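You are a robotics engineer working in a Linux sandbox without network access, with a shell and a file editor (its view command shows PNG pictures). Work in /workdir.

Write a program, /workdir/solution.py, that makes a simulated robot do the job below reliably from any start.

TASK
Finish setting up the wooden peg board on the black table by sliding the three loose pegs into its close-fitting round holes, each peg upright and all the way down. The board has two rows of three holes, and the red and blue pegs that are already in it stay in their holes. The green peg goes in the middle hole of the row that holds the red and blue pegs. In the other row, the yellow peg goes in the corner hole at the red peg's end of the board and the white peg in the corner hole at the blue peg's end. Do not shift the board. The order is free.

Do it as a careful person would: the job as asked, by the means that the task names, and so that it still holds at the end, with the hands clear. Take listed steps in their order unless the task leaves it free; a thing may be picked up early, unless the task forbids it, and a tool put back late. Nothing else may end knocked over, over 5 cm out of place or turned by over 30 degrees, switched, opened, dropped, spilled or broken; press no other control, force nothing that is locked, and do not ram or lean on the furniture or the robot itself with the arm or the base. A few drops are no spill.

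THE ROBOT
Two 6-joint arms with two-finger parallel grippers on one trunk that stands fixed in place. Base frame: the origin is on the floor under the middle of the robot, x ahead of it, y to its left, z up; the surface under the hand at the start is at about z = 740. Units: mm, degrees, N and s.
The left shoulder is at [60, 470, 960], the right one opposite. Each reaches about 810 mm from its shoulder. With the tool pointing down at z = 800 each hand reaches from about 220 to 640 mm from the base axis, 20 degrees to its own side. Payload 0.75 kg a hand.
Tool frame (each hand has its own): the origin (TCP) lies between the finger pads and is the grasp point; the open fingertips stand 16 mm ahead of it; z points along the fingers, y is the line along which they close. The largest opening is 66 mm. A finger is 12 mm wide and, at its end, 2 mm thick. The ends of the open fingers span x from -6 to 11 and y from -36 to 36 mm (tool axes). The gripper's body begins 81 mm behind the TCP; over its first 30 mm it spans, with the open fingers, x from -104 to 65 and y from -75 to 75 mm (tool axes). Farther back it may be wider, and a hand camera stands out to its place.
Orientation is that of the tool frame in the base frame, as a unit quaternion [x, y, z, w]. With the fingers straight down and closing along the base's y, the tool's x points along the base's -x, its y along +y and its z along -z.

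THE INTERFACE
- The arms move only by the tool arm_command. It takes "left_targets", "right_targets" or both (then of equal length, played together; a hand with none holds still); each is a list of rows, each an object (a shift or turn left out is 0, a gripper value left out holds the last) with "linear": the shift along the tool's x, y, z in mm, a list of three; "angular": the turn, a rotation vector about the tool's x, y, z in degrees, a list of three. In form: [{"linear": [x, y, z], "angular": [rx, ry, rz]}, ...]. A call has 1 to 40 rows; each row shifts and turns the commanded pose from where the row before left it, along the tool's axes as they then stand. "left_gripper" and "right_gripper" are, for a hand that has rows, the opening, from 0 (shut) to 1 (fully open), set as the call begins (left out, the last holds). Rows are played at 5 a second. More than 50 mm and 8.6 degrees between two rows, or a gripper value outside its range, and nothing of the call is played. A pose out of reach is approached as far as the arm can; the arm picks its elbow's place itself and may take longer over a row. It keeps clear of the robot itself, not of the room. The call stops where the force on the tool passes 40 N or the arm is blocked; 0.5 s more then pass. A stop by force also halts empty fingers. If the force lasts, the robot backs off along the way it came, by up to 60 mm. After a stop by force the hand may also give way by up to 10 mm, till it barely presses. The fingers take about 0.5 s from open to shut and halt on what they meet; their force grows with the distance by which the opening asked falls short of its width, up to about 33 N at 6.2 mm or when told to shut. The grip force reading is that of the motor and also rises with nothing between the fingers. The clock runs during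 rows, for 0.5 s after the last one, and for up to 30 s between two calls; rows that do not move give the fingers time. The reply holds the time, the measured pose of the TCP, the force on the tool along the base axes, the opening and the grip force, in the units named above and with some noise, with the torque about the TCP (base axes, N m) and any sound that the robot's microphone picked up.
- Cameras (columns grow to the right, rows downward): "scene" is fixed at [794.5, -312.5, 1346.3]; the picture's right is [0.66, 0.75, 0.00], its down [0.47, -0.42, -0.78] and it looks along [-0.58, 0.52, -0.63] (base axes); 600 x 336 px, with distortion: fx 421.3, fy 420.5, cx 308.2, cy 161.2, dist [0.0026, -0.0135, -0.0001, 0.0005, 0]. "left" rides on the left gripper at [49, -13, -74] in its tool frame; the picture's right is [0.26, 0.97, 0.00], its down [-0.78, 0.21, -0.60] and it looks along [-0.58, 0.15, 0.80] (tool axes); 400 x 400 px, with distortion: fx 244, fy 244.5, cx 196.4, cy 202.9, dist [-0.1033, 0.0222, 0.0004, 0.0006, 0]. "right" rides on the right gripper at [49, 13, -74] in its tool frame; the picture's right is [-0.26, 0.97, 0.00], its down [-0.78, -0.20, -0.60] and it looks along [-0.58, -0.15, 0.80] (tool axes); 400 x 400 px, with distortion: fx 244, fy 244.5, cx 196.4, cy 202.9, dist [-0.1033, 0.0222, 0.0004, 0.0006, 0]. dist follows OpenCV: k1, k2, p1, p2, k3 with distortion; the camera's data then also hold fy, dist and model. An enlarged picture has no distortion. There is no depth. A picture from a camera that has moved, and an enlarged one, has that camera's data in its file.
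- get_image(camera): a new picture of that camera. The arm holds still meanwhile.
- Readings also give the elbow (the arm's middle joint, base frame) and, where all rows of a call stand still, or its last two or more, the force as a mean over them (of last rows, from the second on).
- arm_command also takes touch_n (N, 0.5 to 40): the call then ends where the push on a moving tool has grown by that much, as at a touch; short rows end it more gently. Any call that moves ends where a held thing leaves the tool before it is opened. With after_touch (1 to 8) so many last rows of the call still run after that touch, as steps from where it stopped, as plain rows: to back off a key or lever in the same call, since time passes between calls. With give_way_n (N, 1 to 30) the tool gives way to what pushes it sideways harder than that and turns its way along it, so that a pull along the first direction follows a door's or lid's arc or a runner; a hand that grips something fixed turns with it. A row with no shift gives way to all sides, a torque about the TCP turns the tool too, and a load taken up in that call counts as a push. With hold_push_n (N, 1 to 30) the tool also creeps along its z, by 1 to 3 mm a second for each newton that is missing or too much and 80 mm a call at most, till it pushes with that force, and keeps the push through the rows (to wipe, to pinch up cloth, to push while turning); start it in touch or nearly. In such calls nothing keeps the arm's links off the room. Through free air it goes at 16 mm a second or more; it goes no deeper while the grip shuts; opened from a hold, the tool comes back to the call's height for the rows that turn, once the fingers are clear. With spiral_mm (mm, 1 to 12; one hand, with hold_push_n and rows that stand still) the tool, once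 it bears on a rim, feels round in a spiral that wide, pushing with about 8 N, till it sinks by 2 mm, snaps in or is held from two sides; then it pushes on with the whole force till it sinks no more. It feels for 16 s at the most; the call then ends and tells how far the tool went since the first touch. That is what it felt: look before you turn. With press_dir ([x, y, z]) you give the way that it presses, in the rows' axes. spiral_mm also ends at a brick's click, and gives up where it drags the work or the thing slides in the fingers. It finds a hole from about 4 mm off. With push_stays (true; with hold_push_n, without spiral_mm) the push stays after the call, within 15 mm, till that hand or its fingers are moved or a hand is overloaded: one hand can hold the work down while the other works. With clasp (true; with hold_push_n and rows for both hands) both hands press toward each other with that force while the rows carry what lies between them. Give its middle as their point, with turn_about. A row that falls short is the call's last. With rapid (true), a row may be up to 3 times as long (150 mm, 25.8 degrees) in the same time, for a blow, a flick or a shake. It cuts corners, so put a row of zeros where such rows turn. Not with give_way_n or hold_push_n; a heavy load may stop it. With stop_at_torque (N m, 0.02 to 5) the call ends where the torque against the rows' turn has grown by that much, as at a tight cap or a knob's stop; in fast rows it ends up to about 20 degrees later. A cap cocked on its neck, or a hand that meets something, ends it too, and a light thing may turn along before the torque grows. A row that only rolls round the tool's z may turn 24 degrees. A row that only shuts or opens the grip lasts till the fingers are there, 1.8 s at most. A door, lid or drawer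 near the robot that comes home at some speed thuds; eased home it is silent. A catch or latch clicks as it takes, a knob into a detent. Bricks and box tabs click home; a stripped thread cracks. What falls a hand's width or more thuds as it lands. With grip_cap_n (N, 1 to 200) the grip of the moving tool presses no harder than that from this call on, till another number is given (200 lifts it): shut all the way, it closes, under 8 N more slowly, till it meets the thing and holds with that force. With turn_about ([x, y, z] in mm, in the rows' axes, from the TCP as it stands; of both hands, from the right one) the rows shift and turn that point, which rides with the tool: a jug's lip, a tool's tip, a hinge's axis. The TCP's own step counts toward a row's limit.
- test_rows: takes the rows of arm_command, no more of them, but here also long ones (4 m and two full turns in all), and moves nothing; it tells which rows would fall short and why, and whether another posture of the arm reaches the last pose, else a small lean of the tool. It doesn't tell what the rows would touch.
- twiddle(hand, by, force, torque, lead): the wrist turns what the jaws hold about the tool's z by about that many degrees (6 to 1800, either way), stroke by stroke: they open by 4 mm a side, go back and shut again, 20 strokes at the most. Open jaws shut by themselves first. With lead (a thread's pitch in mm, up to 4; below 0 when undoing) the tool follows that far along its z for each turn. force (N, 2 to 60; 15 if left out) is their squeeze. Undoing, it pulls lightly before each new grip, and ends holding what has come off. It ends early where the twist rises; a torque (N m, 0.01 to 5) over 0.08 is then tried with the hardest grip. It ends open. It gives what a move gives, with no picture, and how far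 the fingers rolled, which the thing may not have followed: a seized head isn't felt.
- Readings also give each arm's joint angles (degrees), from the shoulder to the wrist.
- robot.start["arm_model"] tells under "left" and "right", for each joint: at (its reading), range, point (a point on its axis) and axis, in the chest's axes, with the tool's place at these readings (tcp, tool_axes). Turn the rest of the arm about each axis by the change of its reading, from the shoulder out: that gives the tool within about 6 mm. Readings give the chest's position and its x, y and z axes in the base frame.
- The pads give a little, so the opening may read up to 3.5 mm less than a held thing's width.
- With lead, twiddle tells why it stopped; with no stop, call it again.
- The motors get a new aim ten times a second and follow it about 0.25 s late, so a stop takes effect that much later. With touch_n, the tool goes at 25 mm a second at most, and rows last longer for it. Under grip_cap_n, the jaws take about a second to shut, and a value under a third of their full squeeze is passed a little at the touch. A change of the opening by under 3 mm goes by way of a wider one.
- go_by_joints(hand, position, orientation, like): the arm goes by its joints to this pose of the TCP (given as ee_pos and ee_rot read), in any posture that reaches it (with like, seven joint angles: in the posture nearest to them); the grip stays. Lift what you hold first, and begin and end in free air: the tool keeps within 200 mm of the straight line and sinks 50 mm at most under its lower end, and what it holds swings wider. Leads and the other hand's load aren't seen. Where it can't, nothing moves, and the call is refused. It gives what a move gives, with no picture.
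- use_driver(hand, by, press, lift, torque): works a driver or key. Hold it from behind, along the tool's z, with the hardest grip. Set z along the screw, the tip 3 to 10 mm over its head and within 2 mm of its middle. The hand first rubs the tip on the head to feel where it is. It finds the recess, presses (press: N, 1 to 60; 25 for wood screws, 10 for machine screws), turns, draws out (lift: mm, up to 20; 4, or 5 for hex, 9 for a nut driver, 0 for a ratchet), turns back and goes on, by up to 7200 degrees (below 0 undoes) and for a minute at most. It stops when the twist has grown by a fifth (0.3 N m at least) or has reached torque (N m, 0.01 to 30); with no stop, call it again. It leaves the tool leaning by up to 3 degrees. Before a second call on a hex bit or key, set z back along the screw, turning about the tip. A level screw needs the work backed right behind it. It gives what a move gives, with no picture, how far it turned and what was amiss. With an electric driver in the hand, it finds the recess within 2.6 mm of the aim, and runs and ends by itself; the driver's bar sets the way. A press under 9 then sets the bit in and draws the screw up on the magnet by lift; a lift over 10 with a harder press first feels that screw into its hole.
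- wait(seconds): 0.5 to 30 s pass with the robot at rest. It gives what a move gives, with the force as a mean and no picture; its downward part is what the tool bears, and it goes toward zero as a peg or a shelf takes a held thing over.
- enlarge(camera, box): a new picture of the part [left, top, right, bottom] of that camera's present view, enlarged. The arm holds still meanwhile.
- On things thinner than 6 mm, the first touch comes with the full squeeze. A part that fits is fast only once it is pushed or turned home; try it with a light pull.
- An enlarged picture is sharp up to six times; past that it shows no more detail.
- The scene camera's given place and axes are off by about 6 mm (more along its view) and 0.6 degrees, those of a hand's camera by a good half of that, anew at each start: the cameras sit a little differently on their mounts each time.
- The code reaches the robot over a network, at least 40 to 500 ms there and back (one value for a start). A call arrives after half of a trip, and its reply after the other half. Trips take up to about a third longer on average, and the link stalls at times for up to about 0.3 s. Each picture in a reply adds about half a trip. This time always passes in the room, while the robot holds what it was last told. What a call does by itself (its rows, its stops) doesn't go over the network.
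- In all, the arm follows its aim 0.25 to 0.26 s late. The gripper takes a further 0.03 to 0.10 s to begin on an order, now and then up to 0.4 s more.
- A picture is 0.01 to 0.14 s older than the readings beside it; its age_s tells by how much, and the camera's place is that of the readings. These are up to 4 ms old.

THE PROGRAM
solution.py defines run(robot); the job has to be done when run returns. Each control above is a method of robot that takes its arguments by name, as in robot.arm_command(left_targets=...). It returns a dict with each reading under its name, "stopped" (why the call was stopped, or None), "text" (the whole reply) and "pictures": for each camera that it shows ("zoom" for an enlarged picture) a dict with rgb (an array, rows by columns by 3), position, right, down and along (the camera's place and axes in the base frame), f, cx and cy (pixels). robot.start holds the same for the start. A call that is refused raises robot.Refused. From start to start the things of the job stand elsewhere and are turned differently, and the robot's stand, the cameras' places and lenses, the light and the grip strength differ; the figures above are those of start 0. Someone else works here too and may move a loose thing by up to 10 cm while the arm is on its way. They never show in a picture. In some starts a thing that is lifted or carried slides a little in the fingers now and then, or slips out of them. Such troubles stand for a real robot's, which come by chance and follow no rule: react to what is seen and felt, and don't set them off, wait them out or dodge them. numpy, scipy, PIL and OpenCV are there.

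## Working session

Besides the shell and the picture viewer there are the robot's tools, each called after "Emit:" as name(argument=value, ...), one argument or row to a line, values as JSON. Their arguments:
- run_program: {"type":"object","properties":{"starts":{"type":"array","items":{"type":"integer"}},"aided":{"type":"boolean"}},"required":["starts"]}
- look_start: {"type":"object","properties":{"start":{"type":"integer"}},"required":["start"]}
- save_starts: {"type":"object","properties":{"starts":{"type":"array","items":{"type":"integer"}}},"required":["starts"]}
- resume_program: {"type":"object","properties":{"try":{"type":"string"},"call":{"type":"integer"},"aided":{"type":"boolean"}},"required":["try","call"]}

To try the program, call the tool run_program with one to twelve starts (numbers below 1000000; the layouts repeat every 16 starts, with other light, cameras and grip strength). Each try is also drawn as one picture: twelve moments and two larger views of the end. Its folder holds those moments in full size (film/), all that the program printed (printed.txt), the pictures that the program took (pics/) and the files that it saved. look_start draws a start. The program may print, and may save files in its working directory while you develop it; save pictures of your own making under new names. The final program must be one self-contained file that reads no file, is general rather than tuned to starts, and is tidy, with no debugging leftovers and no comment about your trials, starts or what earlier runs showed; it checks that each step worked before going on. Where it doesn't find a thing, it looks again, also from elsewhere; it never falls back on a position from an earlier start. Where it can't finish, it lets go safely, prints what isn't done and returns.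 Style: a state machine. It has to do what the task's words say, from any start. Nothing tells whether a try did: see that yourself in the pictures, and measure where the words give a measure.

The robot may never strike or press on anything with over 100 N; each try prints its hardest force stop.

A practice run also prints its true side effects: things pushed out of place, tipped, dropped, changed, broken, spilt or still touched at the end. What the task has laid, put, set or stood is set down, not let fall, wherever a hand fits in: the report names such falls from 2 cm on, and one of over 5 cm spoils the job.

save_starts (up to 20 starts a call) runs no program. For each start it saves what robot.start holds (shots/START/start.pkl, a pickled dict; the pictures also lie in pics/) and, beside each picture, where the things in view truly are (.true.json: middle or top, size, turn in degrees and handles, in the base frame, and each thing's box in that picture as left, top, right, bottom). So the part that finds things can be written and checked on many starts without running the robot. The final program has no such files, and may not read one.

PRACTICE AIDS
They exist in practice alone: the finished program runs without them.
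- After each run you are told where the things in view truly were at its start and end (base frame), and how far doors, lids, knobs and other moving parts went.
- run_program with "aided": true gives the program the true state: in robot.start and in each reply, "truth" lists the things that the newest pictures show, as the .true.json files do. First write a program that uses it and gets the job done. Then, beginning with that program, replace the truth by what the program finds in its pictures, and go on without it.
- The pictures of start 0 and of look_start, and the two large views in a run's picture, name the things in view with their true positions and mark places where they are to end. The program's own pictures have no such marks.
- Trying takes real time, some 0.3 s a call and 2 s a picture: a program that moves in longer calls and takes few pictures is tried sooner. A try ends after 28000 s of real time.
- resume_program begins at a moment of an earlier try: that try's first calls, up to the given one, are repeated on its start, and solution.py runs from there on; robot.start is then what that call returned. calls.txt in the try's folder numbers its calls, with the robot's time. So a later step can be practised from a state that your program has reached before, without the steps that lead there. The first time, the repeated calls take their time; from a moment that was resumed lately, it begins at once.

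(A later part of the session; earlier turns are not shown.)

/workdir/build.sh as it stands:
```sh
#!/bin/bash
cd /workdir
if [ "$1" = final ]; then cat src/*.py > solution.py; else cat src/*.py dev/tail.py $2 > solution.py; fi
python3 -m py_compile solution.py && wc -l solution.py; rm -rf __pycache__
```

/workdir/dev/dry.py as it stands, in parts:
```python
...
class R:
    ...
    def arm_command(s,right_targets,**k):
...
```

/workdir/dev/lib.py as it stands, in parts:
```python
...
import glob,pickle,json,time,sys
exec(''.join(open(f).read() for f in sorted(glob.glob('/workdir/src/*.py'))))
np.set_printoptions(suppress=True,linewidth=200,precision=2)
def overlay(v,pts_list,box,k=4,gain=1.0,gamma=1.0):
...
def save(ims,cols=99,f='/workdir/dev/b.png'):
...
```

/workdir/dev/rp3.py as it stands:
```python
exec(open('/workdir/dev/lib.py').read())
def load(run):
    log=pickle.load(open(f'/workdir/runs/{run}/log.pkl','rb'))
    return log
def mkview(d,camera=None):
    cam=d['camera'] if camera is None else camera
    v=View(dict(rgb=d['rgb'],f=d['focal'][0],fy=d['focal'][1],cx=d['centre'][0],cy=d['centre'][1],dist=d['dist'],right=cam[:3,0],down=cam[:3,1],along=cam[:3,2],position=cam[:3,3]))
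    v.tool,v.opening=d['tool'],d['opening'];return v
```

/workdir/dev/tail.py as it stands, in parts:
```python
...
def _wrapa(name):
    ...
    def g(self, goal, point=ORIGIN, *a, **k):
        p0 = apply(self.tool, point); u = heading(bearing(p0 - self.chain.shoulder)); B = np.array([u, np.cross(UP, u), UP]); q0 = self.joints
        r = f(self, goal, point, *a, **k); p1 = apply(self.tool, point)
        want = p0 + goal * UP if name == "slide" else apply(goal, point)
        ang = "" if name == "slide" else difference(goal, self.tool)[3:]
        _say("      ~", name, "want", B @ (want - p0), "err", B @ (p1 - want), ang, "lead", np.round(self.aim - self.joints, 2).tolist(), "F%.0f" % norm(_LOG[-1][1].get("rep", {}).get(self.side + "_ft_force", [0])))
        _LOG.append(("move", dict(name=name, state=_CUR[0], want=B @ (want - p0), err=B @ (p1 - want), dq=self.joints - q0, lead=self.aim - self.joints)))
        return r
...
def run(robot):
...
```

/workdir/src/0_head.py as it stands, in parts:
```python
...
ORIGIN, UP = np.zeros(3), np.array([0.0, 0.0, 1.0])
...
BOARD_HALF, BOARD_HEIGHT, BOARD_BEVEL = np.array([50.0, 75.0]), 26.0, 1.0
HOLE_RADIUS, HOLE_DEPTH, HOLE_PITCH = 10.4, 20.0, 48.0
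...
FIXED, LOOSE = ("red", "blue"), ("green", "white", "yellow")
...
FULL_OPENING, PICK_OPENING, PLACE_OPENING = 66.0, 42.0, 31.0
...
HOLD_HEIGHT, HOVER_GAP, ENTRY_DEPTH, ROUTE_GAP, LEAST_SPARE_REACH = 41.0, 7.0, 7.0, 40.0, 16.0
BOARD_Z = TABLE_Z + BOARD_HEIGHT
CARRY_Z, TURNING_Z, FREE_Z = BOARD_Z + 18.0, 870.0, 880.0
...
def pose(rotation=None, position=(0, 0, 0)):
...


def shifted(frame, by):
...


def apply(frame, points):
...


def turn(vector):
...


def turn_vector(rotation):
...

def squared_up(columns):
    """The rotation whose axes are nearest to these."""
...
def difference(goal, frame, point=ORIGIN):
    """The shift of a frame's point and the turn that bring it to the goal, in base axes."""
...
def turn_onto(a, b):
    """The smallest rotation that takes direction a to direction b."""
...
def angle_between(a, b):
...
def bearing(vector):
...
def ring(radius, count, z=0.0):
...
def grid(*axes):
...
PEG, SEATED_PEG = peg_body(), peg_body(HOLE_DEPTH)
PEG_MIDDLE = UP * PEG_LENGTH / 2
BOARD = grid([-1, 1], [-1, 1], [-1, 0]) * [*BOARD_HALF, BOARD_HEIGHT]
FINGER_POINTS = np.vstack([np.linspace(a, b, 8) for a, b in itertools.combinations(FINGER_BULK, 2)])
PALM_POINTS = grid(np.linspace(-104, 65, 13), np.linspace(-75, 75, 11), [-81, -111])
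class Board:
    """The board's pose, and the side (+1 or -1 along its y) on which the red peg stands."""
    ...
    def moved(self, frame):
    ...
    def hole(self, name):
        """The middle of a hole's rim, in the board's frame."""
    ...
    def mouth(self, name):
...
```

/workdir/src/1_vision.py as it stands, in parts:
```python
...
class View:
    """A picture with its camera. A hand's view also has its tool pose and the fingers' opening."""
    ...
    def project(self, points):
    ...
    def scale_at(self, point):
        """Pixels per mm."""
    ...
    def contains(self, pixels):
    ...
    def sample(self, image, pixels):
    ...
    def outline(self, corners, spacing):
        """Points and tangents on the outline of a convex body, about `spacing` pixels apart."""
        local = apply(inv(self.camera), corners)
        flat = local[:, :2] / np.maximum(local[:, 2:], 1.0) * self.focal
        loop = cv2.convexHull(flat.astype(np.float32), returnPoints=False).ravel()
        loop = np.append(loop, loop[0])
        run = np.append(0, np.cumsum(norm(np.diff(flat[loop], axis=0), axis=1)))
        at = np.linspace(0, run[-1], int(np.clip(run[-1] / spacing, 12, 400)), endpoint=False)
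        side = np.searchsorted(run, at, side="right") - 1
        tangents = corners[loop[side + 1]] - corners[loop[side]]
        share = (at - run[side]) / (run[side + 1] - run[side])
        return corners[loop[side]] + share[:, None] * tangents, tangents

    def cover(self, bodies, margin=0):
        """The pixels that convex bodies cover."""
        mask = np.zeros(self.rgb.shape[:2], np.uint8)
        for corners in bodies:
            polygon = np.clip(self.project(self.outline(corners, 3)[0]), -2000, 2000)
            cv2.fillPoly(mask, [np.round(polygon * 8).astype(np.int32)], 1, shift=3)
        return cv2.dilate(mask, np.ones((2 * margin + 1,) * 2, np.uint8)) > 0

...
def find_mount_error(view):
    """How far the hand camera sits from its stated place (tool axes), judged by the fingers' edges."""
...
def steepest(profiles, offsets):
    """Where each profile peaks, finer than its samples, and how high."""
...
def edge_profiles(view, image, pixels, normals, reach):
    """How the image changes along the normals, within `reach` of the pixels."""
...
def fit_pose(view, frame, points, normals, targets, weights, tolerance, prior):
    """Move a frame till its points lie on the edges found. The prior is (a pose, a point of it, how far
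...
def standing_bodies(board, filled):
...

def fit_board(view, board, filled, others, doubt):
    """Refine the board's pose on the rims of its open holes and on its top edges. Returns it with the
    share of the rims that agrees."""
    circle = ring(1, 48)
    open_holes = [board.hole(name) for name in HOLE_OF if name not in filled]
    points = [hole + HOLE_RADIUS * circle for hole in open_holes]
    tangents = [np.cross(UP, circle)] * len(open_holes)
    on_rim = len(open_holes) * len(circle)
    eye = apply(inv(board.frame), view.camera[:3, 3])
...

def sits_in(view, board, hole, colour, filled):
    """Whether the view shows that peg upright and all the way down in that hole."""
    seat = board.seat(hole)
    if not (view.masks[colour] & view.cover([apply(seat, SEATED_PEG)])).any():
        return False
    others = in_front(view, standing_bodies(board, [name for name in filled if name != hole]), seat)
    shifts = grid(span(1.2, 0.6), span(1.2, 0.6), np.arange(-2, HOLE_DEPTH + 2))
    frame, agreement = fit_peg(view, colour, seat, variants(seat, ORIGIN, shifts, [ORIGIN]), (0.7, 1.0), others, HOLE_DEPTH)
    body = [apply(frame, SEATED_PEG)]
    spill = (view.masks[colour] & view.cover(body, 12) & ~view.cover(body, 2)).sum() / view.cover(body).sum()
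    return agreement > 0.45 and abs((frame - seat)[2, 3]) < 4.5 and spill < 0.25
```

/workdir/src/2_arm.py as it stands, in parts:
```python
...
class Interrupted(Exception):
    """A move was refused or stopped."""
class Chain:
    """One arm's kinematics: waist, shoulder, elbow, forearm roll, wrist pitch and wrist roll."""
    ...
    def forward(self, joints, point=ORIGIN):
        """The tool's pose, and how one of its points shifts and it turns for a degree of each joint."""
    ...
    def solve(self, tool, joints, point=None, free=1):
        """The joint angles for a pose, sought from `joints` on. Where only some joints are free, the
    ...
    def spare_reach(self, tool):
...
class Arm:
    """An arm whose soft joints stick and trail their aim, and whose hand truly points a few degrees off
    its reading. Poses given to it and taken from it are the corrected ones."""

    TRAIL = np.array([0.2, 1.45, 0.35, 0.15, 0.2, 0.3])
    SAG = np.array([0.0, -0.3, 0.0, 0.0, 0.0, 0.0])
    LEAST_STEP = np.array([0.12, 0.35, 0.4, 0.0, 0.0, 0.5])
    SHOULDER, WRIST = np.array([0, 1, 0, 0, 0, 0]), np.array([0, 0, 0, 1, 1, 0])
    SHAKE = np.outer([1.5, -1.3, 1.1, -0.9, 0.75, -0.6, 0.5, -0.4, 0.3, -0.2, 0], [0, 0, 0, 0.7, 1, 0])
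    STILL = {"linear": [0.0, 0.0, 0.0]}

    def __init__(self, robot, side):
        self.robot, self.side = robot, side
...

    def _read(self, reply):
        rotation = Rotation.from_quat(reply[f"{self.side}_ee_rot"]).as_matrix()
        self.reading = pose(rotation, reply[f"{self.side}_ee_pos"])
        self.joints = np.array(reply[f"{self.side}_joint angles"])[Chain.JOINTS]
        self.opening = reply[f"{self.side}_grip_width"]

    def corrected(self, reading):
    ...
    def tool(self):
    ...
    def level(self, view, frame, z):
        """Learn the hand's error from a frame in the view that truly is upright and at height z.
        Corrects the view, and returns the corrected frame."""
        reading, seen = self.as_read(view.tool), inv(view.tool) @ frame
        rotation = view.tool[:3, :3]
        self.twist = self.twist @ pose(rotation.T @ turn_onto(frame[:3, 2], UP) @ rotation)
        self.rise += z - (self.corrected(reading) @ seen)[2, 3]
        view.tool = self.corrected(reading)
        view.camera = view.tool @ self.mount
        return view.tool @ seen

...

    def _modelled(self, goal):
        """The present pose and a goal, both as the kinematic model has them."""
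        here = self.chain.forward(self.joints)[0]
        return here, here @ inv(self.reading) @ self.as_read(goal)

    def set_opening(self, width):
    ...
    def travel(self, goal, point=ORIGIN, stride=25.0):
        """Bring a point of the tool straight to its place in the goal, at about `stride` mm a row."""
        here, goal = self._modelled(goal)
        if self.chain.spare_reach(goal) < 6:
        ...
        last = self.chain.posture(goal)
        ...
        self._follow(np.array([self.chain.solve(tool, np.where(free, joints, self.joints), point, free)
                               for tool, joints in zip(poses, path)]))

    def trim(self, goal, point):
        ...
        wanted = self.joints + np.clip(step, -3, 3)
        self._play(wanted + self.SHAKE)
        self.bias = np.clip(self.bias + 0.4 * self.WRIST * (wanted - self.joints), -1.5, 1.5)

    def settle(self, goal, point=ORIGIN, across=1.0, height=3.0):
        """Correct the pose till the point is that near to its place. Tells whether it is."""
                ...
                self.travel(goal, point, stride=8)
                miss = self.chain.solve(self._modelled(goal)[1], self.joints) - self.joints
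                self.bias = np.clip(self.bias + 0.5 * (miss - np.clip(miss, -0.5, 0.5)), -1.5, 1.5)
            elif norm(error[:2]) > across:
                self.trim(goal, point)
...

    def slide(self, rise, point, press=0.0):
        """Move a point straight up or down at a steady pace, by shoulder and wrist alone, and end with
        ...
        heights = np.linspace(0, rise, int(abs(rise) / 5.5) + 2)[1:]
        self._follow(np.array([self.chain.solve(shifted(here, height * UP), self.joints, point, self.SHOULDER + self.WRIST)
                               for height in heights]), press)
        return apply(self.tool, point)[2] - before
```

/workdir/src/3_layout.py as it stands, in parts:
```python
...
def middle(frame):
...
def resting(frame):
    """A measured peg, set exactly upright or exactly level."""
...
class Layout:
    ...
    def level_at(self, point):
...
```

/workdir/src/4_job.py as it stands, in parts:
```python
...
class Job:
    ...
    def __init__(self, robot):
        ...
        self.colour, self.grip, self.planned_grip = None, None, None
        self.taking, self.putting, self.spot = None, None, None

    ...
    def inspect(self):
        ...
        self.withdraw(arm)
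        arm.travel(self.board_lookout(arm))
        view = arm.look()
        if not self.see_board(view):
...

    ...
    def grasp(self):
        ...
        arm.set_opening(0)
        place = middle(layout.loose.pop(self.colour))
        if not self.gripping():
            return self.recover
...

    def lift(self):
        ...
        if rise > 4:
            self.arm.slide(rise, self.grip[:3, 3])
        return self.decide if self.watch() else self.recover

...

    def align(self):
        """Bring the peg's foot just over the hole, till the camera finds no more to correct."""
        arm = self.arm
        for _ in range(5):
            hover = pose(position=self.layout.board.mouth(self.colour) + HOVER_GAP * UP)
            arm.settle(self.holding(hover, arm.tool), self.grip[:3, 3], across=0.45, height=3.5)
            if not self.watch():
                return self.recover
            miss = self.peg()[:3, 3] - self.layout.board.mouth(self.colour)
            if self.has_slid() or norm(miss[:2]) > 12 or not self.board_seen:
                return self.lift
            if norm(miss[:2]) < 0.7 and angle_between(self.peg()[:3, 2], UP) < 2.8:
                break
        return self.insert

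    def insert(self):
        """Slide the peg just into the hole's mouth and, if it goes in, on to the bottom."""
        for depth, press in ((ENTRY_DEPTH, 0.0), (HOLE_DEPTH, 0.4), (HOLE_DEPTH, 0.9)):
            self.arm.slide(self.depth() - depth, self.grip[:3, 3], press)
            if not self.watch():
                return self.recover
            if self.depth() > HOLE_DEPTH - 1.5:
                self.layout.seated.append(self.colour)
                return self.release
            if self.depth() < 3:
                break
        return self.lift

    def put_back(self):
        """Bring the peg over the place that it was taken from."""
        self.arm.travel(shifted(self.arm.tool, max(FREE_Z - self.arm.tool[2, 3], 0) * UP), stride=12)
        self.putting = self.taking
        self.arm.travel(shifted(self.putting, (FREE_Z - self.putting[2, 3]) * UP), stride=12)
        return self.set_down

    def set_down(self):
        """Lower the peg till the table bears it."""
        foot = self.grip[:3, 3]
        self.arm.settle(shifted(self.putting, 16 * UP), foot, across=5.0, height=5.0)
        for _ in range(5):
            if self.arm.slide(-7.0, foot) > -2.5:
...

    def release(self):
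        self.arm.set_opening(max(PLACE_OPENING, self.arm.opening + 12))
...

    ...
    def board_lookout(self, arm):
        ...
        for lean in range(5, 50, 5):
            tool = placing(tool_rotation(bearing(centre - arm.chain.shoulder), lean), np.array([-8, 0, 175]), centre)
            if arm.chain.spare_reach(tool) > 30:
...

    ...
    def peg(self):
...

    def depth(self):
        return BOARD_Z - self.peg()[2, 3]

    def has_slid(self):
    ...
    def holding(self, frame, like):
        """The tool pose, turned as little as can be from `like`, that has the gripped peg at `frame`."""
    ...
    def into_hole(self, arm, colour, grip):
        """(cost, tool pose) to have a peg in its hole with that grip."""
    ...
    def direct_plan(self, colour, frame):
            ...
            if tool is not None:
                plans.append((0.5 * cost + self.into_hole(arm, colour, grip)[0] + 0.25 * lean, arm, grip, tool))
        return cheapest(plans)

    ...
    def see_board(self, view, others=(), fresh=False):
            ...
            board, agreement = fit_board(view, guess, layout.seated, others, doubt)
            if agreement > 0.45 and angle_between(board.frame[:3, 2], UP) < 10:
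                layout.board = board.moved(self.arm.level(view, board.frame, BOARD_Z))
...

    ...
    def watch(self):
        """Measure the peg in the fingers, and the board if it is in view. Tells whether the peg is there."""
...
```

```bash
cd /workdir; python3 - <<'E'
import re
def sub(f,a,b,n=1):
    s=open(f).read();assert s.count(a)>=1,(f,a[:60]);open(f,'w').write(s.replace(a,b) if n==0 else s.replace(a,b,n))
def between(f,a,b,new):
    s=open(f).read();i=s.index(a);j=s.index(b,i) if b else len(s);open(f,'w').write(s[:i]+new+s[j:])
open('dev/ed.py','w').write('''def sub(f,a,b):
    s=open(f).read();assert s.count(a)==1,(f,s.count(a),a[:60]);open(f,'w').write(s.replace(a,b))
def between(f,a,b,new):
    s=open(f).read();i=s.index(a);j=s.index(b,i) if b else len(s);open(f,'w').write(s[:i]+new+s[j:])
H,V,A,L,J=['/workdir/src/'+n for n in ('0_head.py','1_vision.py','2_arm.py','3_layout.py','4_job.py')]
''')
H,V,A,L,J=['/workdir/src/'+n for n in ('0_head.py','1_vision.py','2_arm.py','3_layout.py','4_job.py')]
sub(H,"BOARD = grid([-1, 1], [-1, 1], [-1, 0]) * [*BOARD_HALF, BOARD_HEIGHT]\n",
"""BOARD = np.vstack([grid([-1, 1], [-1, 1], [-1, 1]) * ([*BOARD_HALF, BOARD_HEIGHT / 2] - BOARD_BEVEL * (1 - face))
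                   for face in np.eye(3)]) - BOARD_HEIGHT / 2 * UP
""")
between(V,"def fit_board(","def sits_in(",'''def board_edges(view, board, filled, fine):
    """Points, tangents and weights, in the board's frame, of its outline and of the rims of its open holes;
    for a fine fit also of the creases between its top and its sides. All run with the darker side on the left."""
    circle, to_board = ring(1, 48), inv(board.frame)
    edges = [(board.hole(name) + HOLE_RADIUS * circle, np.cross(UP, circle), np.ones(len(circle)))
             for name in HOLE_OF if name not in filled]
    points, tangents = view.outline(apply(board.frame, BOARD), 4)
    points, tangents = apply(to_board, points), tangents @ to_board[:3, :3].T
    creases = np.column_stack([np.clip(points[:, :2], BOARD_BEVEL / 2 - BOARD_HALF, BOARD_HALF - BOARD_BEVEL / 2),
                               np.full(len(points), -BOARD_BEVEL / 2)])
    pixels, normals = view.normals(apply(board.frame, points), tangents @ board.frame[:3, :3].T)
    width = ((pixels - view.project(apply(board.frame, creases))) * normals).sum(1)
    wide = width > 4.5
    edges.append((points, tangents, 0.6 * (wide | (width < 1.5) | (not fine))))
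    edges.append((creases[wide & fine], tangents[wide & fine], np.full((wide & fine).sum(), 0.3)))
    return [np.concatenate(part) for part in zip(*edges)]


def fit_board(view, board, filled, others, doubt):
    """Refine the board's pose on its edges. Returns it with the share of them that agrees."""
    brightness, shade = view.smooth[..., :2].mean(axis=2), 60 * np.log(view.smooth[..., 0] + 10)
    prior = (board.frame, ORIGIN, doubt)
    scale = min(view.scale_at(board.frame[:3, 3]), view.focal[0] / 100)
    for reach in (4, 4, 2.5, 1.5, 0, 0):
        search = max(scale * reach, 2)
        points, tangents, weights = board_edges(view, board, filled, fine=not reach)
        pixels, normals = view.normals(apply(board.frame, points), tangents @ board.frame[:3, :3].T)
        hidden = view.hidden([*standing_bodies(board, filled), *others], int(search / 2) + 2)
        weights = weights * view.contains(pixels) * (view.sample(hidden, pixels) < 0.5)
        change, offsets = edge_profiles(view, shade if reach else brightness, pixels, normals, search)
        offset, strength = steepest(-change, offsets)
        frame, miss = fit_pose(view, board.frame, points, normals, pixels + offset[:, None] * normals,
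                               weights * (strength > 5), max(search / 2.5, 0.7), prior)
        board = board.moved(frame)
    return board, weights @ ((strength > 5) & (np.abs(miss) < 1.0)) / max(weights.sum(), 50)


''')
between(A,"    TRAIL = np.array","    def _read",'''    TRAIL = np.array([0.2, 1.25, 0.35, 0.15, 0.2, 0.3])
    SAG = np.array([0.0, -0.5, 0.0, 0.0, 0.0, 0.0])
    LEAST_STEP = np.array([0.12, 0.35, 0.4, 0.0, 0.0, 0.5])
    SHOULDER, WRIST = np.arange(6) == 1, np.isin(np.arange(6), (3, 4))
    SHAKE = np.outer([1.5, -1.3, 1.1, -0.9, 0.75, -0.6, 0.5, -0.4, 0.3, -0.2, 0], [0, 0, 0, 0.7, 1, 0])
    STILL = {"linear": [0.0, 0.0, 0.0]}

    def __init__(self, robot, side):
        self.robot, self.side = robot, side
        self.chain = Chain(robot.start, side)
        self.twist, self.rise = np.eye(4), 0.0
        self._read(robot.start)
        self.aim, self.bias, self.trail = self.chain.rest, self.SAG, self.TRAIL
        view = View(robot.start["pictures"][side])
        view.tool, view.opening = self.reading, FULL_OPENING
        self.stated_mount = inv(self.reading) @ view.camera
        self.mount = shifted(self.stated_mount, find_mount_error(view))

''')
between(A,"        rotation = view.tool[:3, :3]\n","    def _modelled",'''        rotation = turn_onto(frame[:3, 2], UP) @ view.tool[:3, :3]
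        self.twist = pose(squared_up((reading[:3, :3].T @ rotation).T))
        self.rise += z - (self.corrected(reading) @ seen)[2, 3]
        view.tool = self.corrected(reading)
        view.camera = view.tool @ self.mount
        frame = view.tool @ seen
        return pose(turn(bearing(frame[:3, 0]) * UP), frame[:3, 3])

    def _play(self, aims, still=0, **options):
        """Lead the aim through these joint angles."""
        path = [self.aim]
        for aim in aims:
            change = difference(self.chain.forward(aim)[0], self.chain.forward(path[-1])[0])
            count = int(max(norm(change[:3]) / 42, norm(change[3:]) / 7.2)) + 1
            path += list(np.linspace(path[-1], aim, count + 1)[1:])
        tools = [self.chain.forward(aim)[0] for aim in path]
        if self.chain.spare_reach(tools[-1]) < 3:
            raise Interrupted("the goal is out of reach")
        steps = [inv(a) @ b for a, b in zip(tools, tools[1:])]
        rows = [{"linear": step[:3, 3].tolist(), "angular": turn_vector(step[:3, :3]).tolist()} for step in steps]
        rows += [self.STILL] * still
        for first in range(0, len(rows), 40):
            try:
                reply = self.robot.arm_command(**{f"{self.side}_targets": rows[first:first + 40]}, **options)
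            except self.robot.Refused as refusal:
                raise Interrupted(str(refusal)) from refusal
            self._read(reply)
            if reply["stopped"]:
                self.aim, self.bias = self.joints, self.SAG
                raise Interrupted(reply["stopped"])
            self.aim = path[min(first + 40, len(steps))]

    def _follow(self, path, free, press=0.0, learn=True):
        """Take the free joints along a path, each aimed ahead by its trail while it moves, and leave them at
        ease. What they miss at the end teaches the bias and the trail."""
        ways = np.clip(np.diff([self.joints, *path], axis=0) / 0.03, -1, 1)
        trails = self.trail * ways
        last = path[-1] + trails[-1] + press * self.SHOULDER
        aims = np.array([self.joints + 0.7 * trails[0], *(path + trails), last, last, path[-1]])
        self._play(np.where(free, aims + self.bias, self.aim))
        miss = np.clip(path[-1] - self.joints, -1, 1) * free * learn
        self.bias = self.bias + 0.45 * miss
        self.trail = np.clip(self.trail + 0.2 * miss * ways[-1], 0.5 * self.TRAIL, 1.4 * self.TRAIL)

''')
sub(A,"                               for tool, joints in zip(poses, path)]))","                               for tool, joints in zip(poses, path)]), free)")
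sub(A,"""        self._play(wanted + self.SHAKE)
        self.bias = np.clip(self.bias + 0.4 * self.WRIST * (wanted - self.joints), -1.5, 1.5)
""","""        self._play(np.where(self.WRIST, wanted + self.bias, self.aim) + self.SHAKE)
        self.bias = self.bias + 0.65 * self.WRIST * np.clip(wanted - self.joints, -1, 1)
""")
sub(A,"""                miss = self.chain.solve(self._modelled(goal)[1], self.joints) - self.joints
                self.bias = np.clip(self.bias + 0.5 * (miss - np.clip(miss, -0.5, 0.5)), -1.5, 1.5)
""","")
sub(A,"""        self._follow(np.array([self.chain.solve(shifted(here, height * UP), self.joints, point, self.SHOULDER + self.WRIST)
                               for height in heights]), press)
""","""        free = self.SHOULDER | self.WRIST
        path = np.array([self.chain.solve(shifted(here, height * UP), self.joints, point, free) for height in heights])
        self._follow(path, free, press, learn=rise > 0)
""")
E
cat > dev/t_board.py <<'E'
exec(open('/workdir/dev/rp3.py').read())
def B(x): return Board(pose(squared_up(x[1][:3,:3].T),x[1][:3,3]),x[2])
def box_pts(v,b,filled):
    p,t,w=board_edges(v,b,filled,True);return apply(b.frame,p[w>0])
rng=np.random.default_rng(0);ims=[]
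for spec in sys.argv[1:]:
    r,ids=spec.split(':');log=load(r)
    for i in map(int,ids.split(',')):
        e=[e for k,e in log if k=='fit_board' and e['view']==i][0]
        v=mkview(log[i][1],e['camera']);v.tool=pose(squared_up(v.tool[:3,:3].T),v.tool[:3,3]);b=B(e['args'][0]);filled,others,doubt=e['args'][1:4]
        b0,a0=fit_board(v,b,filled,others,doubt)
        R=[]
        for k in range(6):
            g=b0.moved(pose(turn(rng.normal(0,[.4,.4,1]))@b0.frame[:3,:3],b0.frame[:3,3]+rng.normal(0,1.5,3)))
            b1,a=fit_board(v,g,filled,others,doubt);R.append([*min((b1.mouth(n)-b0.mouth(n) for n in LOOSE),key=lambda d:norm(d)),a])
        R=np.array(R);print(spec[:10],i,e['state'],'old %.2f new %.2f'%(e['res'][1],a0),'d',b0.frame[:3,3]-e['res'][0][1][:3,3],'n',np.degrees(b0.frame[:2,2]),'sd',R.std(0),'min ag %.2f'%R[:,3].min())
        ims.append(overlay(v,[(box_pts(v,b0,filled),(255,0,255))],(0,0,400,200),k=2,gamma=.7))
save(ims[:8],2)
E
python3 dev/t_board.py 009_start2:500,562,590,596,611,21 009_start3:11,95,63 009_start2:480,534,541
```

```text
009_start2 500 align old 0.00 new 0.93 d [1.59 2.68 2.41] n [0.7  0.46] sd [0.02 0.11 0.2  0.01] min ag 0.93
009_start2 562 align old 0.12 new 0.96 d [1.29 4.24 3.51] n [0.46 0.57] sd [0.04 0.07 0.3  0.  ] min ag 0.95
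009_start2 590 align old 0.47 new 0.81 d [-1.   -1.78  1.04] n [0.7  0.59] sd [0.19 0.19 1.06 0.01] min ag 0.88
009_start2 596 insert old 0.00 new 0.94 d [3.38 6.03 4.35] n [0.92 0.56] sd [0.   0.01 0.02 0.01] min ag 0.94
009_start2 611 inspect old 1.00 new 0.99 d [-1.08 -3.35  4.81] n [1.15 2.03] sd [0.02 0.01 0.03 0.  ] min ag 0.99
009_start2 21 inspect old 1.00 new 1.00 d [-0.25 -0.24  0.78] n [-0.65 -1.46] sd [0.08 0.06 0.16 0.  ] min ag 1.00
009_start3 11 inspect old 1.00 new 1.00 d [-0.04 -0.15  0.37] n [ 2.69 -0.93] sd [0.01 0.   0.01 0.  ] min ag 1.00
009_start3 95 align old 1.00 new 1.00 d [ 0.01  0.06 -0.12] n [-0.24 -0.18] sd [0.03 0.03 0.02 0.  ] min ag 1.00
009_start3 63 carry old 1.00 new 1.00 d [-0.01 -0.    0.01] n [0.73 0.2 ] sd [0.   0.01 0.   0.  ] min ag 1.00
009_start2 480 carry old 0.00 new 0.86 d [1.34 4.96 2.75] n [0.68 1.56] sd [2.14 0.19 2.13 0.03] min ag 0.86
009_start2 534 lift old 0.05 new 0.80 d [0.63 2.81 2.53] n [0.85 0.42] sd [0.03 0.07 0.28 0.04] min ag 0.84
009_start2 541 carry old 0.05 new 0.82 d [-0.53  3.51  1.43] n [0.57 0.51] sd [0.12 0.11 0.29 0.05] min ag 0.85
```

View /workdir/dev/b.png

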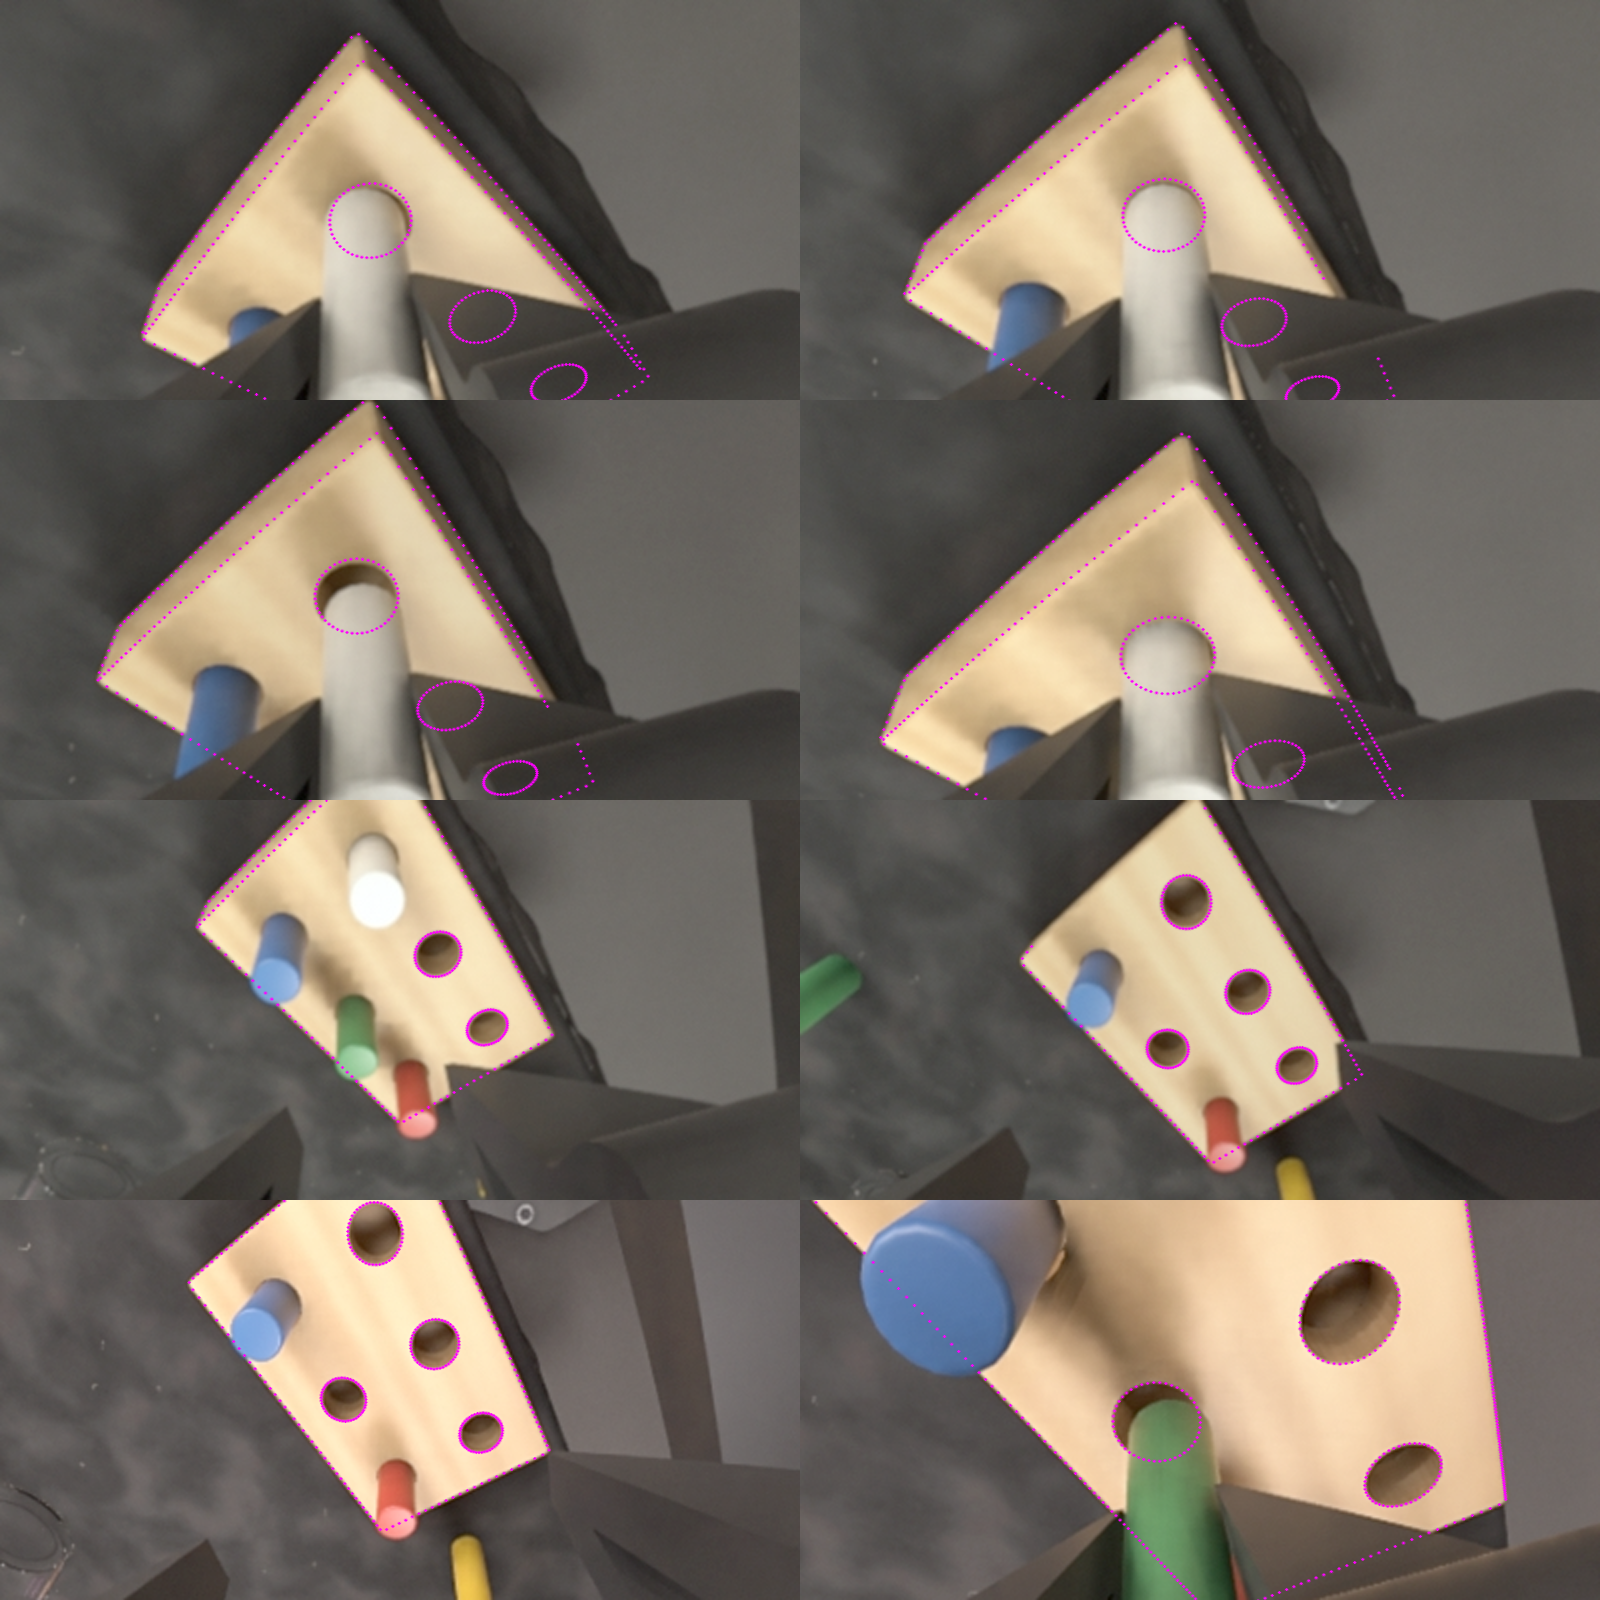

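```bash
cd /workdir; python3 - <<'E'
exec(open('dev/ed.py').read())
sub(V,'about `spacing` pixels apart.','about `spacing` mm apart.')
sub(V,"        flat = local[:, :2] / np.maximum(local[:, 2:], 1.0) * self.focal\n","        flat = local[:, :2] / np.maximum(local[:, 2:], 1.0)\n")
sub(V,"norm(np.diff(flat[loop], axis=0), axis=1)","norm(np.diff(corners[loop], axis=0), axis=1)")
sub(V,"        at = np.linspace(0, run[-1], int(np.clip(run[-1] / spacing, 12, 400)), endpoint=False)\n","        at = np.arange(0, run[-1], spacing)\n")
sub(V,"self.outline(corners, 3)[0]","self.outline(corners, 1.0)[0]")
sub(V,"view.outline(apply(board.frame, BOARD), 4)","view.outline(apply(board.frame, BOARD), 2.5)")
between(A,"    def slide(",None,'''    def slide(self, shift, point):
        """Move a point nearly straight up or down at a steady pace, by shoulder and wrist alone. Returns how far
        it went."""
        here, before = self.chain.forward(self.joints)[0], apply(self.tool, point)
        free = self.SHOULDER | self.WRIST
        steps = np.linspace(ORIGIN, shift, int(norm(shift) / 5.5) + 2)[1:]
        path = np.array([self.chain.solve(shifted(here, step), self.joints, point, free) for step in steps])
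        self._follow(path, free, learn=shift[2] > 0)
        return norm(apply(self.tool, point) - before)
''')
sub(A,"def _follow(self, path, free, press=0.0, learn=True):","def _follow(self, path, free, learn=True):")
sub(A,"path[-1] + trails[-1] + press * self.SHOULDER","path[-1] + trails[-1]")
sub(J,"self.arm.slide(rise, self.grip[:3, 3])","self.arm.slide(rise * UP, self.grip[:3, 3])")
between(J,"    def align(self):","    def release(self):",'''    def align(self):
        """Bring the peg's foot just over the hole, till the camera finds no more to correct."""
        arm = self.arm
        for attempt in range(5):
            hover = pose(position=self.layout.board.mouth(self.colour) + HOVER_GAP * UP)
            arm.settle(self.holding(hover, arm.tool), self.grip[:3, 3], across=0.5, height=3.0)
            if not self.watch():
                return self.recover
            miss = norm(self.way_to_hole()[:2])
            if self.has_slid() or miss > 12 or not self.board_seen:
                break
            if miss < 0.6 + 0.1 * attempt and angle_between(self.peg()[:3, 2], UP) < 2.8:
                return self.insert
        return self.lift

    def insert(self):
        """Slide the peg just into the hole's mouth and, if it goes in, on to the bottom."""
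        for depth in (ENTRY_DEPTH, HOLE_DEPTH - 0.5, HOLE_DEPTH, HOLE_DEPTH + 2):
            self.arm.slide(self.way_to_hole() - depth * UP, self.grip[:3, 3])
            if not self.watch():
                return self.recover
            if self.way_to_hole()[2] > HOLE_DEPTH - 3.5:
                self.layout.seated.append(self.colour)
                return self.release
            if self.way_to_hole()[2] < 2.5 or norm(self.way_to_hole()[:2]) > 3:
                break
        return self.lift

    def put_back(self):
        """Bring the peg over the place that it was taken from."""
        self.arm.travel(shifted(self.arm.tool, max(FREE_Z - self.arm.tool[2, 3], 0) * UP), stride=12)
        self.putting = self.holding(self.origin, self.taking)
        self.arm.travel(shifted(self.putting, (FREE_Z - self.putting[2, 3]) * UP), stride=12)
        return self.set_down

    def set_down(self):
        """Lower the peg till it is on the table."""
        foot = self.grip[:3, 3]
        self.arm.settle(shifted(self.putting, 12 * UP), foot, across=4.0, height=4.0)
        if not self.watch():
            return self.recover
        for _ in range(4):
            gap = apply(self.peg(), PEG)[:, 2].min() - self.layout.level_at(middle(self.peg()))
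            if gap < 1.5 or self.arm.slide(-max(gap, 3.5) * UP, foot) < 1:
                break
        self.layout.loose[self.colour] = resting(self.peg())
        return self.release

''')
sub(J,"""    def depth(self):
        return BOARD_Z - self.peg()[2, 3]
""",'''    def way_to_hole(self):
        """From the held peg's foot to the middle of its hole's rim."""
        return self.layout.board.mouth(self.colour) - self.peg()[:3, 3]
''')
sub(J,"        place = middle(layout.loose.pop(self.colour))\n","        self.origin = layout.loose.pop(self.colour)\n        place = middle(self.origin)\n")
sub(J,"self.taking, self.putting, self.spot = None, None, None","self.taking, self.origin, self.putting, self.spot = None, None, None, None")
sub(J,"        arm.travel(self.board_lookout(arm))\n","        arm.set_opening(FULL_OPENING)\n        arm.travel(self.board_lookout(arm))\n")
sub(J,"np.array([-8, 0, 175])","np.array([-14, 0, 185])")
sub(J,"""                plans.append((0.5 * cost + self.into_hole(arm, colour, grip)[0] + 0.25 * lean, arm, grip, tool))
""","""                cost = 0.5 * cost + self.into_hole(arm, colour, grip)[0] + 0.25 * lean + 2 * (arm is not self.inspector)
                plans.append((cost, arm, grip, tool))
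""")
sub(J,"if agreement > 0.45 and angle_between(board.frame[:3, 2], UP) < 10:","if agreement > 0.65 and angle_between(board.frame[:3, 2], UP) < 10:")
T='dev/tail.py'
sub(T,"want = p0 + goal * UP if name","want = p0 + goal if name")
sub(T,'''"lead", np.round(self.aim - self.joints, 2).tolist(), "F%.0f"''','''"b", " ".join("%.1f" % x for x in self.bias), "tr %.2f" % self.trail[1], "F%.0f"''')
E
./build.sh dev; cat dev/dry.py | head -60
```

```text
1392 solution.py
exec(open('/workdir/dev/lib.py').read())
d=pickle.load(open('/workdir/shots/0/start.pkl','rb'))
class R:
    start=d
    class Refused(Exception):pass
    def __init__(s):
        s.ch=Chain(d,'right');s.q=np.array(d['right_joint angles'])[Chain.JOINTS];s.T=s.ch.forward(s.q)[0]
    def arm_command(s,right_targets,**k):
        assert len(right_targets)<=40
        for r in right_targets:
            assert norm(r['linear'])<50 and norm(r.get('angular',[0]))<8.6
            s.T=s.T@pose(turn(r.get('angular',[0,0,0])),r['linear']);s.q=s.ch.solve(s.T,s.q)
        q=s.q-Arm.SAG;T=s.ch.forward(q)[0];print('  rows',len(right_targets),q)
        return {'stopped':None,'right_ee_pos':T[:3,3],'right_ee_rot':Rotation.from_matrix(T[:3,:3]).as_quat(),'right_joint angles':np.insert(q,2,0),'right_grip_width':60}
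A=Arm(R(),'right');g=np.array([400,2,830.]);T=pose(tool_rotation(50,15),g);P=np.array([12.6,0,47.6])
A.travel(T);print(difference(T,A.tool),A.aim)
T2=shifted(T,[2,-1,0]);print(A.settle(T2,P,.4),difference(T2,A.tool,P),A.aim,A.bias)
T2=shifted(T,[0,0,-6]);print(A.settle(T2,P,.4),difference(T2,A.tool,P))
print(A.slide(-14,P),difference(T2,A.tool,P));print(A.slide(44,P),difference(T2,A.tool,P))
```

Emit:
run_program(
  starts=[2,3,4,5],
)

```text
start 2: the program ran to its end; ended at 266 s after 133 calls; force stops 0; side effects: none; picture: runs/010_start2/film.png
truly, at the start (base frame, mm): wooden peg middle [467.0, -34.0, 770.0], turned -145.0 degrees; back middle hole top [354.0, 95.0, 746.0], turned -90.0 degrees; wooden peg middle [350.0, 225.0, 770.0], turned -90.0 degrees; front left hole top [306.0, 143.0, 746.0], turned -90.0 degrees; wooden peg middle [294.0, -59.0, 770.0], turned -25.0 degrees; front right hole top [306.0, 47.0, 746.0], turned -90.0 degrees; wooden peg middle [354.0, 143.0, 776.0], turned -90.0 degrees; wooden peg middle [354.0, 47.0, 776.0], turned -90.0 degrees; peg board middle [330.0, 95.0, 753.0], turned -90.0 degrees; tumbler middle [595.0, 80.0, 786.0], turned -90.0 degrees; lid middle [730.0, 80.0, 900.0], turned -60.0 degrees; travel mug middle [730.0, 80.0, 816.0], turned -60.0 degrees
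truly, at the end (base frame, mm): wooden peg middle [354.0, 95.0, 776.0], turned -176.0 degrees; back middle hole top [354.0, 95.0, 746.0], turned -91.0 degrees; wooden peg middle [307.0, 144.0, 776.0], turned -98.0 degrees; front left hole top [307.0, 144.0, 746.0], turned -91.0 degrees; wooden peg middle [306.0, 48.0, 776.0], turned -23.0 degrees; front right hole top [306.0, 48.0, 746.0], turned -91.0 degrees; foam ball middle [626.0, -451.0, 772.0], turned -87.0 degrees; wooden peg middle [355.0, 143.0, 776.0], turned -91.0 degrees; spare ball middle [690.0, 443.0, 775.0], turned -90.0 degrees; peg board middle [330.0, 95.0, 753.0], turned -91.0 degrees; second target rod middle [702.0, -446.0, 774.0], turned to 0.0 degrees (shut 0.0, open 8.0); foam ball middle [658.0, -642.0, 773.0], turned -75.0 degrees
truly, parts that move: second target rod turns from 0 (shut) to 8 (open) degrees: 0 at the start, 0 to 0 on the way, 0 at the end
SiAGLcaIR iAGLcaILcaIR iAGLcaIR iASiASiSiSiF | calls 133 pics 53 t 266 real 213

start 3: the program ran to its end; ended at 277 s after 149 calls; force stops 0; side effects: none; picture: runs/010_start3/film.png
truly, at the start (base frame, mm): wooden peg middle [433.0, -97.0, 770.0], turned -120.0 degrees; back middle hole top [304.0, 70.0, 746.0], turned -90.0 degrees; wooden peg middle [300.0, 200.0, 770.0], turned -90.0 degrees; front left hole top [256.0, 118.0, 746.0], turned -90.0 degrees; wooden peg middle [282.0, -147.0, 770.0], turned 36.0 degrees; front right hole top [256.0, 22.0, 746.0], turned -90.0 degrees; wooden peg middle [304.0, 118.0, 776.0], turned -90.0 degrees; wooden peg middle [304.0, 22.0, 776.0], turned -90.0 degrees; peg board middle [280.0, 70.0, 753.0], turned -90.0 degrees; tumbler middle [545.0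, 30.0, 786.0], turned -90.0 degrees; lid middle [680.0, 30.0, 900.0], turned -60.0 degrees; travel mug middle [680.0, 30.0, 816.0], turned -60.0 degrees; spare ball middle [640.0, 393.0, 775.0], turned -90.0 degrees; spare ball middle [634.0, 466.0, 775.0], turned -90.0 degrees
truly, at the end (base frame, mm): wooden peg middle [302.0, 73.0, 776.0], turned -90.0 degrees; back middle hole top [302.0, 73.0, 746.0], turned -92.0 degrees; wooden peg middle [255.0, 123.0, 776.0], turned -98.0 degrees; front left hole top [255.0, 122.0, 746.0], turned -92.0 degrees; wooden peg middle [253.0, 27.0, 776.0], turned 1.0 degrees; front right hole top [253.0, 26.0, 746.0], turned -92.0 degrees; foam ball middle [576.0, -501.0, 772.0], turned -87.0 degrees; spare ball middle [634.0, 466.0, 775.0], turned -90.0 degrees; spare ball middle [640.0, 393.0, 775.0], turned -90.0 degrees; second target rod middle [652.0, -496.0, 774.0], turned to 0.0 degrees (shut 0.0, open 8.0); wooden peg middle [303.0, 121.0, 776.0], turned -92.0 degrees; foam ball middle [608.0, -692.0, 773.0], turned -75.0 degrees; spare ball middle [703.0, 463.0, 775.0], turned -90.0 degrees; ball tray middle [700.0, 430.0, 757.0], turned -88.0 degrees
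truly, parts that move: second target rod turns from 0 (shut) to 8 (open) degrees: 0 at the start, 0 to 0 on the way, 0 at the end
SiAGLcaILcaILcaILcaIR iAGLcaILcaIR iiAGLcaIR iF | calls 149 pics 55 t 277 real 231

start 4: the program ran to its end; ended at 254 s after 134 calls; force stops 0; side effects: none; picture: runs/010_start4/film.png
truly, at the start (base frame, mm): wooden peg middle [490.0, -180.0, 770.0], turned -149.0 degrees; back middle hole top [404.0, -84.0, 746.0], turned -90.0 degrees; wooden peg middle [400.0, 46.0, 770.0], turned -90.0 degrees; front left hole top [356.0, -36.0, 746.0], turned -90.0 degrees; wooden peg middle [378.0, -347.0, 770.0], turned -168.0 degrees; front right hole top [356.0, -132.0, 746.0], turned -90.0 degrees; wooden peg middle [404.0, -36.0, 776.0], turned -90.0 degrees; peg board middle [380.0, -84.0, 753.0], turned -90.0 degrees; wooden peg middle [404.0, -132.0, 776.0], turned -90.0 degrees; tumbler middle [645.0, 30.0, 786.0], turned -90.0 degrees; foam ball middle [676.0, -501.0, 772.0], turned -87.0 degrees; second target rod middle [752.0, -496.0, 774.0], turned to 0.0 degrees (shut 0.0, open 8.0); lid middle [780.0, 30.0, 900.0], turned -60.0 degrees
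truly, at the end (base frame, mm): wooden peg middle [401.0, -91.0, 776.0], turned -130.0 degrees; back middle hole top [400.0, -91.0, 746.0], turned -90.0 degrees; wooden peg middle [352.0, -44.0, 776.0], turned -93.0 degrees; front left hole top [352.0, -44.0, 746.0], turned -90.0 degrees; wooden peg middle [352.0, -140.0, 776.0], turned -141.0 degrees; front right hole top [353.0, -140.0, 746.0], turned -90.0 degrees; wooden peg middle [401.0, -139.0, 776.0], turned -89.0 degrees; foam ball middle [676.0, -501.0, 772.0], turned -87.0 degrees; peg board middle [376.0, -91.0, 753.0], turned -90.0 degrees
truly, parts that move: second target rod turns from 0 (shut) to 8 (open) degrees: 0 at the start, 0 to 0 on the way, 0 at the end
SiAGLcaIR iAGLcaILcaILcaILcaILcaIR iAGLcaIR iF | calls 134 pics 48 t 254 real 206

start 5: the program ran to its end; ended at 602 s after 293 calls; force stops 0; side effects: none; picture: runs/010_start5/film.png
truly, at the start (base frame, mm): wooden peg middle [461.0, -72.0, 770.0], turned -151.0 degrees; back middle hole top [354.0, 71.0, 746.0], turned -90.0 degrees; wooden peg middle [350.0, 201.0, 770.0], turned -90.0 degrees; front left hole top [306.0, 119.0, 746.0], turned -90.0 degrees; wooden peg middle [332.0, -37.0, 770.0], turned -43.0 degrees; front right hole top [306.0, 23.0, 746.0], turned -90.0 degrees; wooden peg middle [354.0, 119.0, 776.0], turned -90.0 degrees; wooden peg middle [354.0, 23.0, 776.0], turned -90.0 degrees; peg board middle [330.0, 71.0, 753.0], turned -90.0 degrees; tumbler middle [595.0, 80.0, 786.0], turned -90.0 degrees
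truly, at the end (base frame, mm): wooden peg middle [354.0, 70.0, 776.0], turned -130.0 degrees; back middle hole top [355.0, 71.0, 746.0], turned -90.0 degrees; wooden peg middle [307.0, 119.0, 776.0], turned -104.0 degrees; front left hole top [307.0, 119.0, 746.0], turned -90.0 degrees; wooden peg middle [307.0, 23.0, 776.0], turned -41.0 degrees; front right hole top [306.0, 23.0, 746.0], turned -90.0 degrees; foam ball middle [626.0, -451.0, 772.0], turned -87.0 degrees; wooden peg middle [355.0, 119.0, 776.0], turned -90.0 degrees; second target rod middle [702.0, -446.0, 774.0], turned to 0.0 degrees (shut 0.0, open 8.0); foam ball middle [658.0, -642.0, 773.0], turned -75.0 degrees
truly, parts that move: second target rod turns from 0 (shut) to 8 (open) degrees: 0 at the start, 0 to 0 on the way, 0 at the end; first target rod turns from 0 (shut) to 8 (open) degrees: -0 at the start, -0 to -0 on the way, -0 at the end
Not done: the yellow peg is not in its hole.
SiAGLcaIR iAGLcaIR iiAGLcaIR iASiASiSiSiSiSiSiSiSF | calls 293 pics 121 t 602 real 399
```

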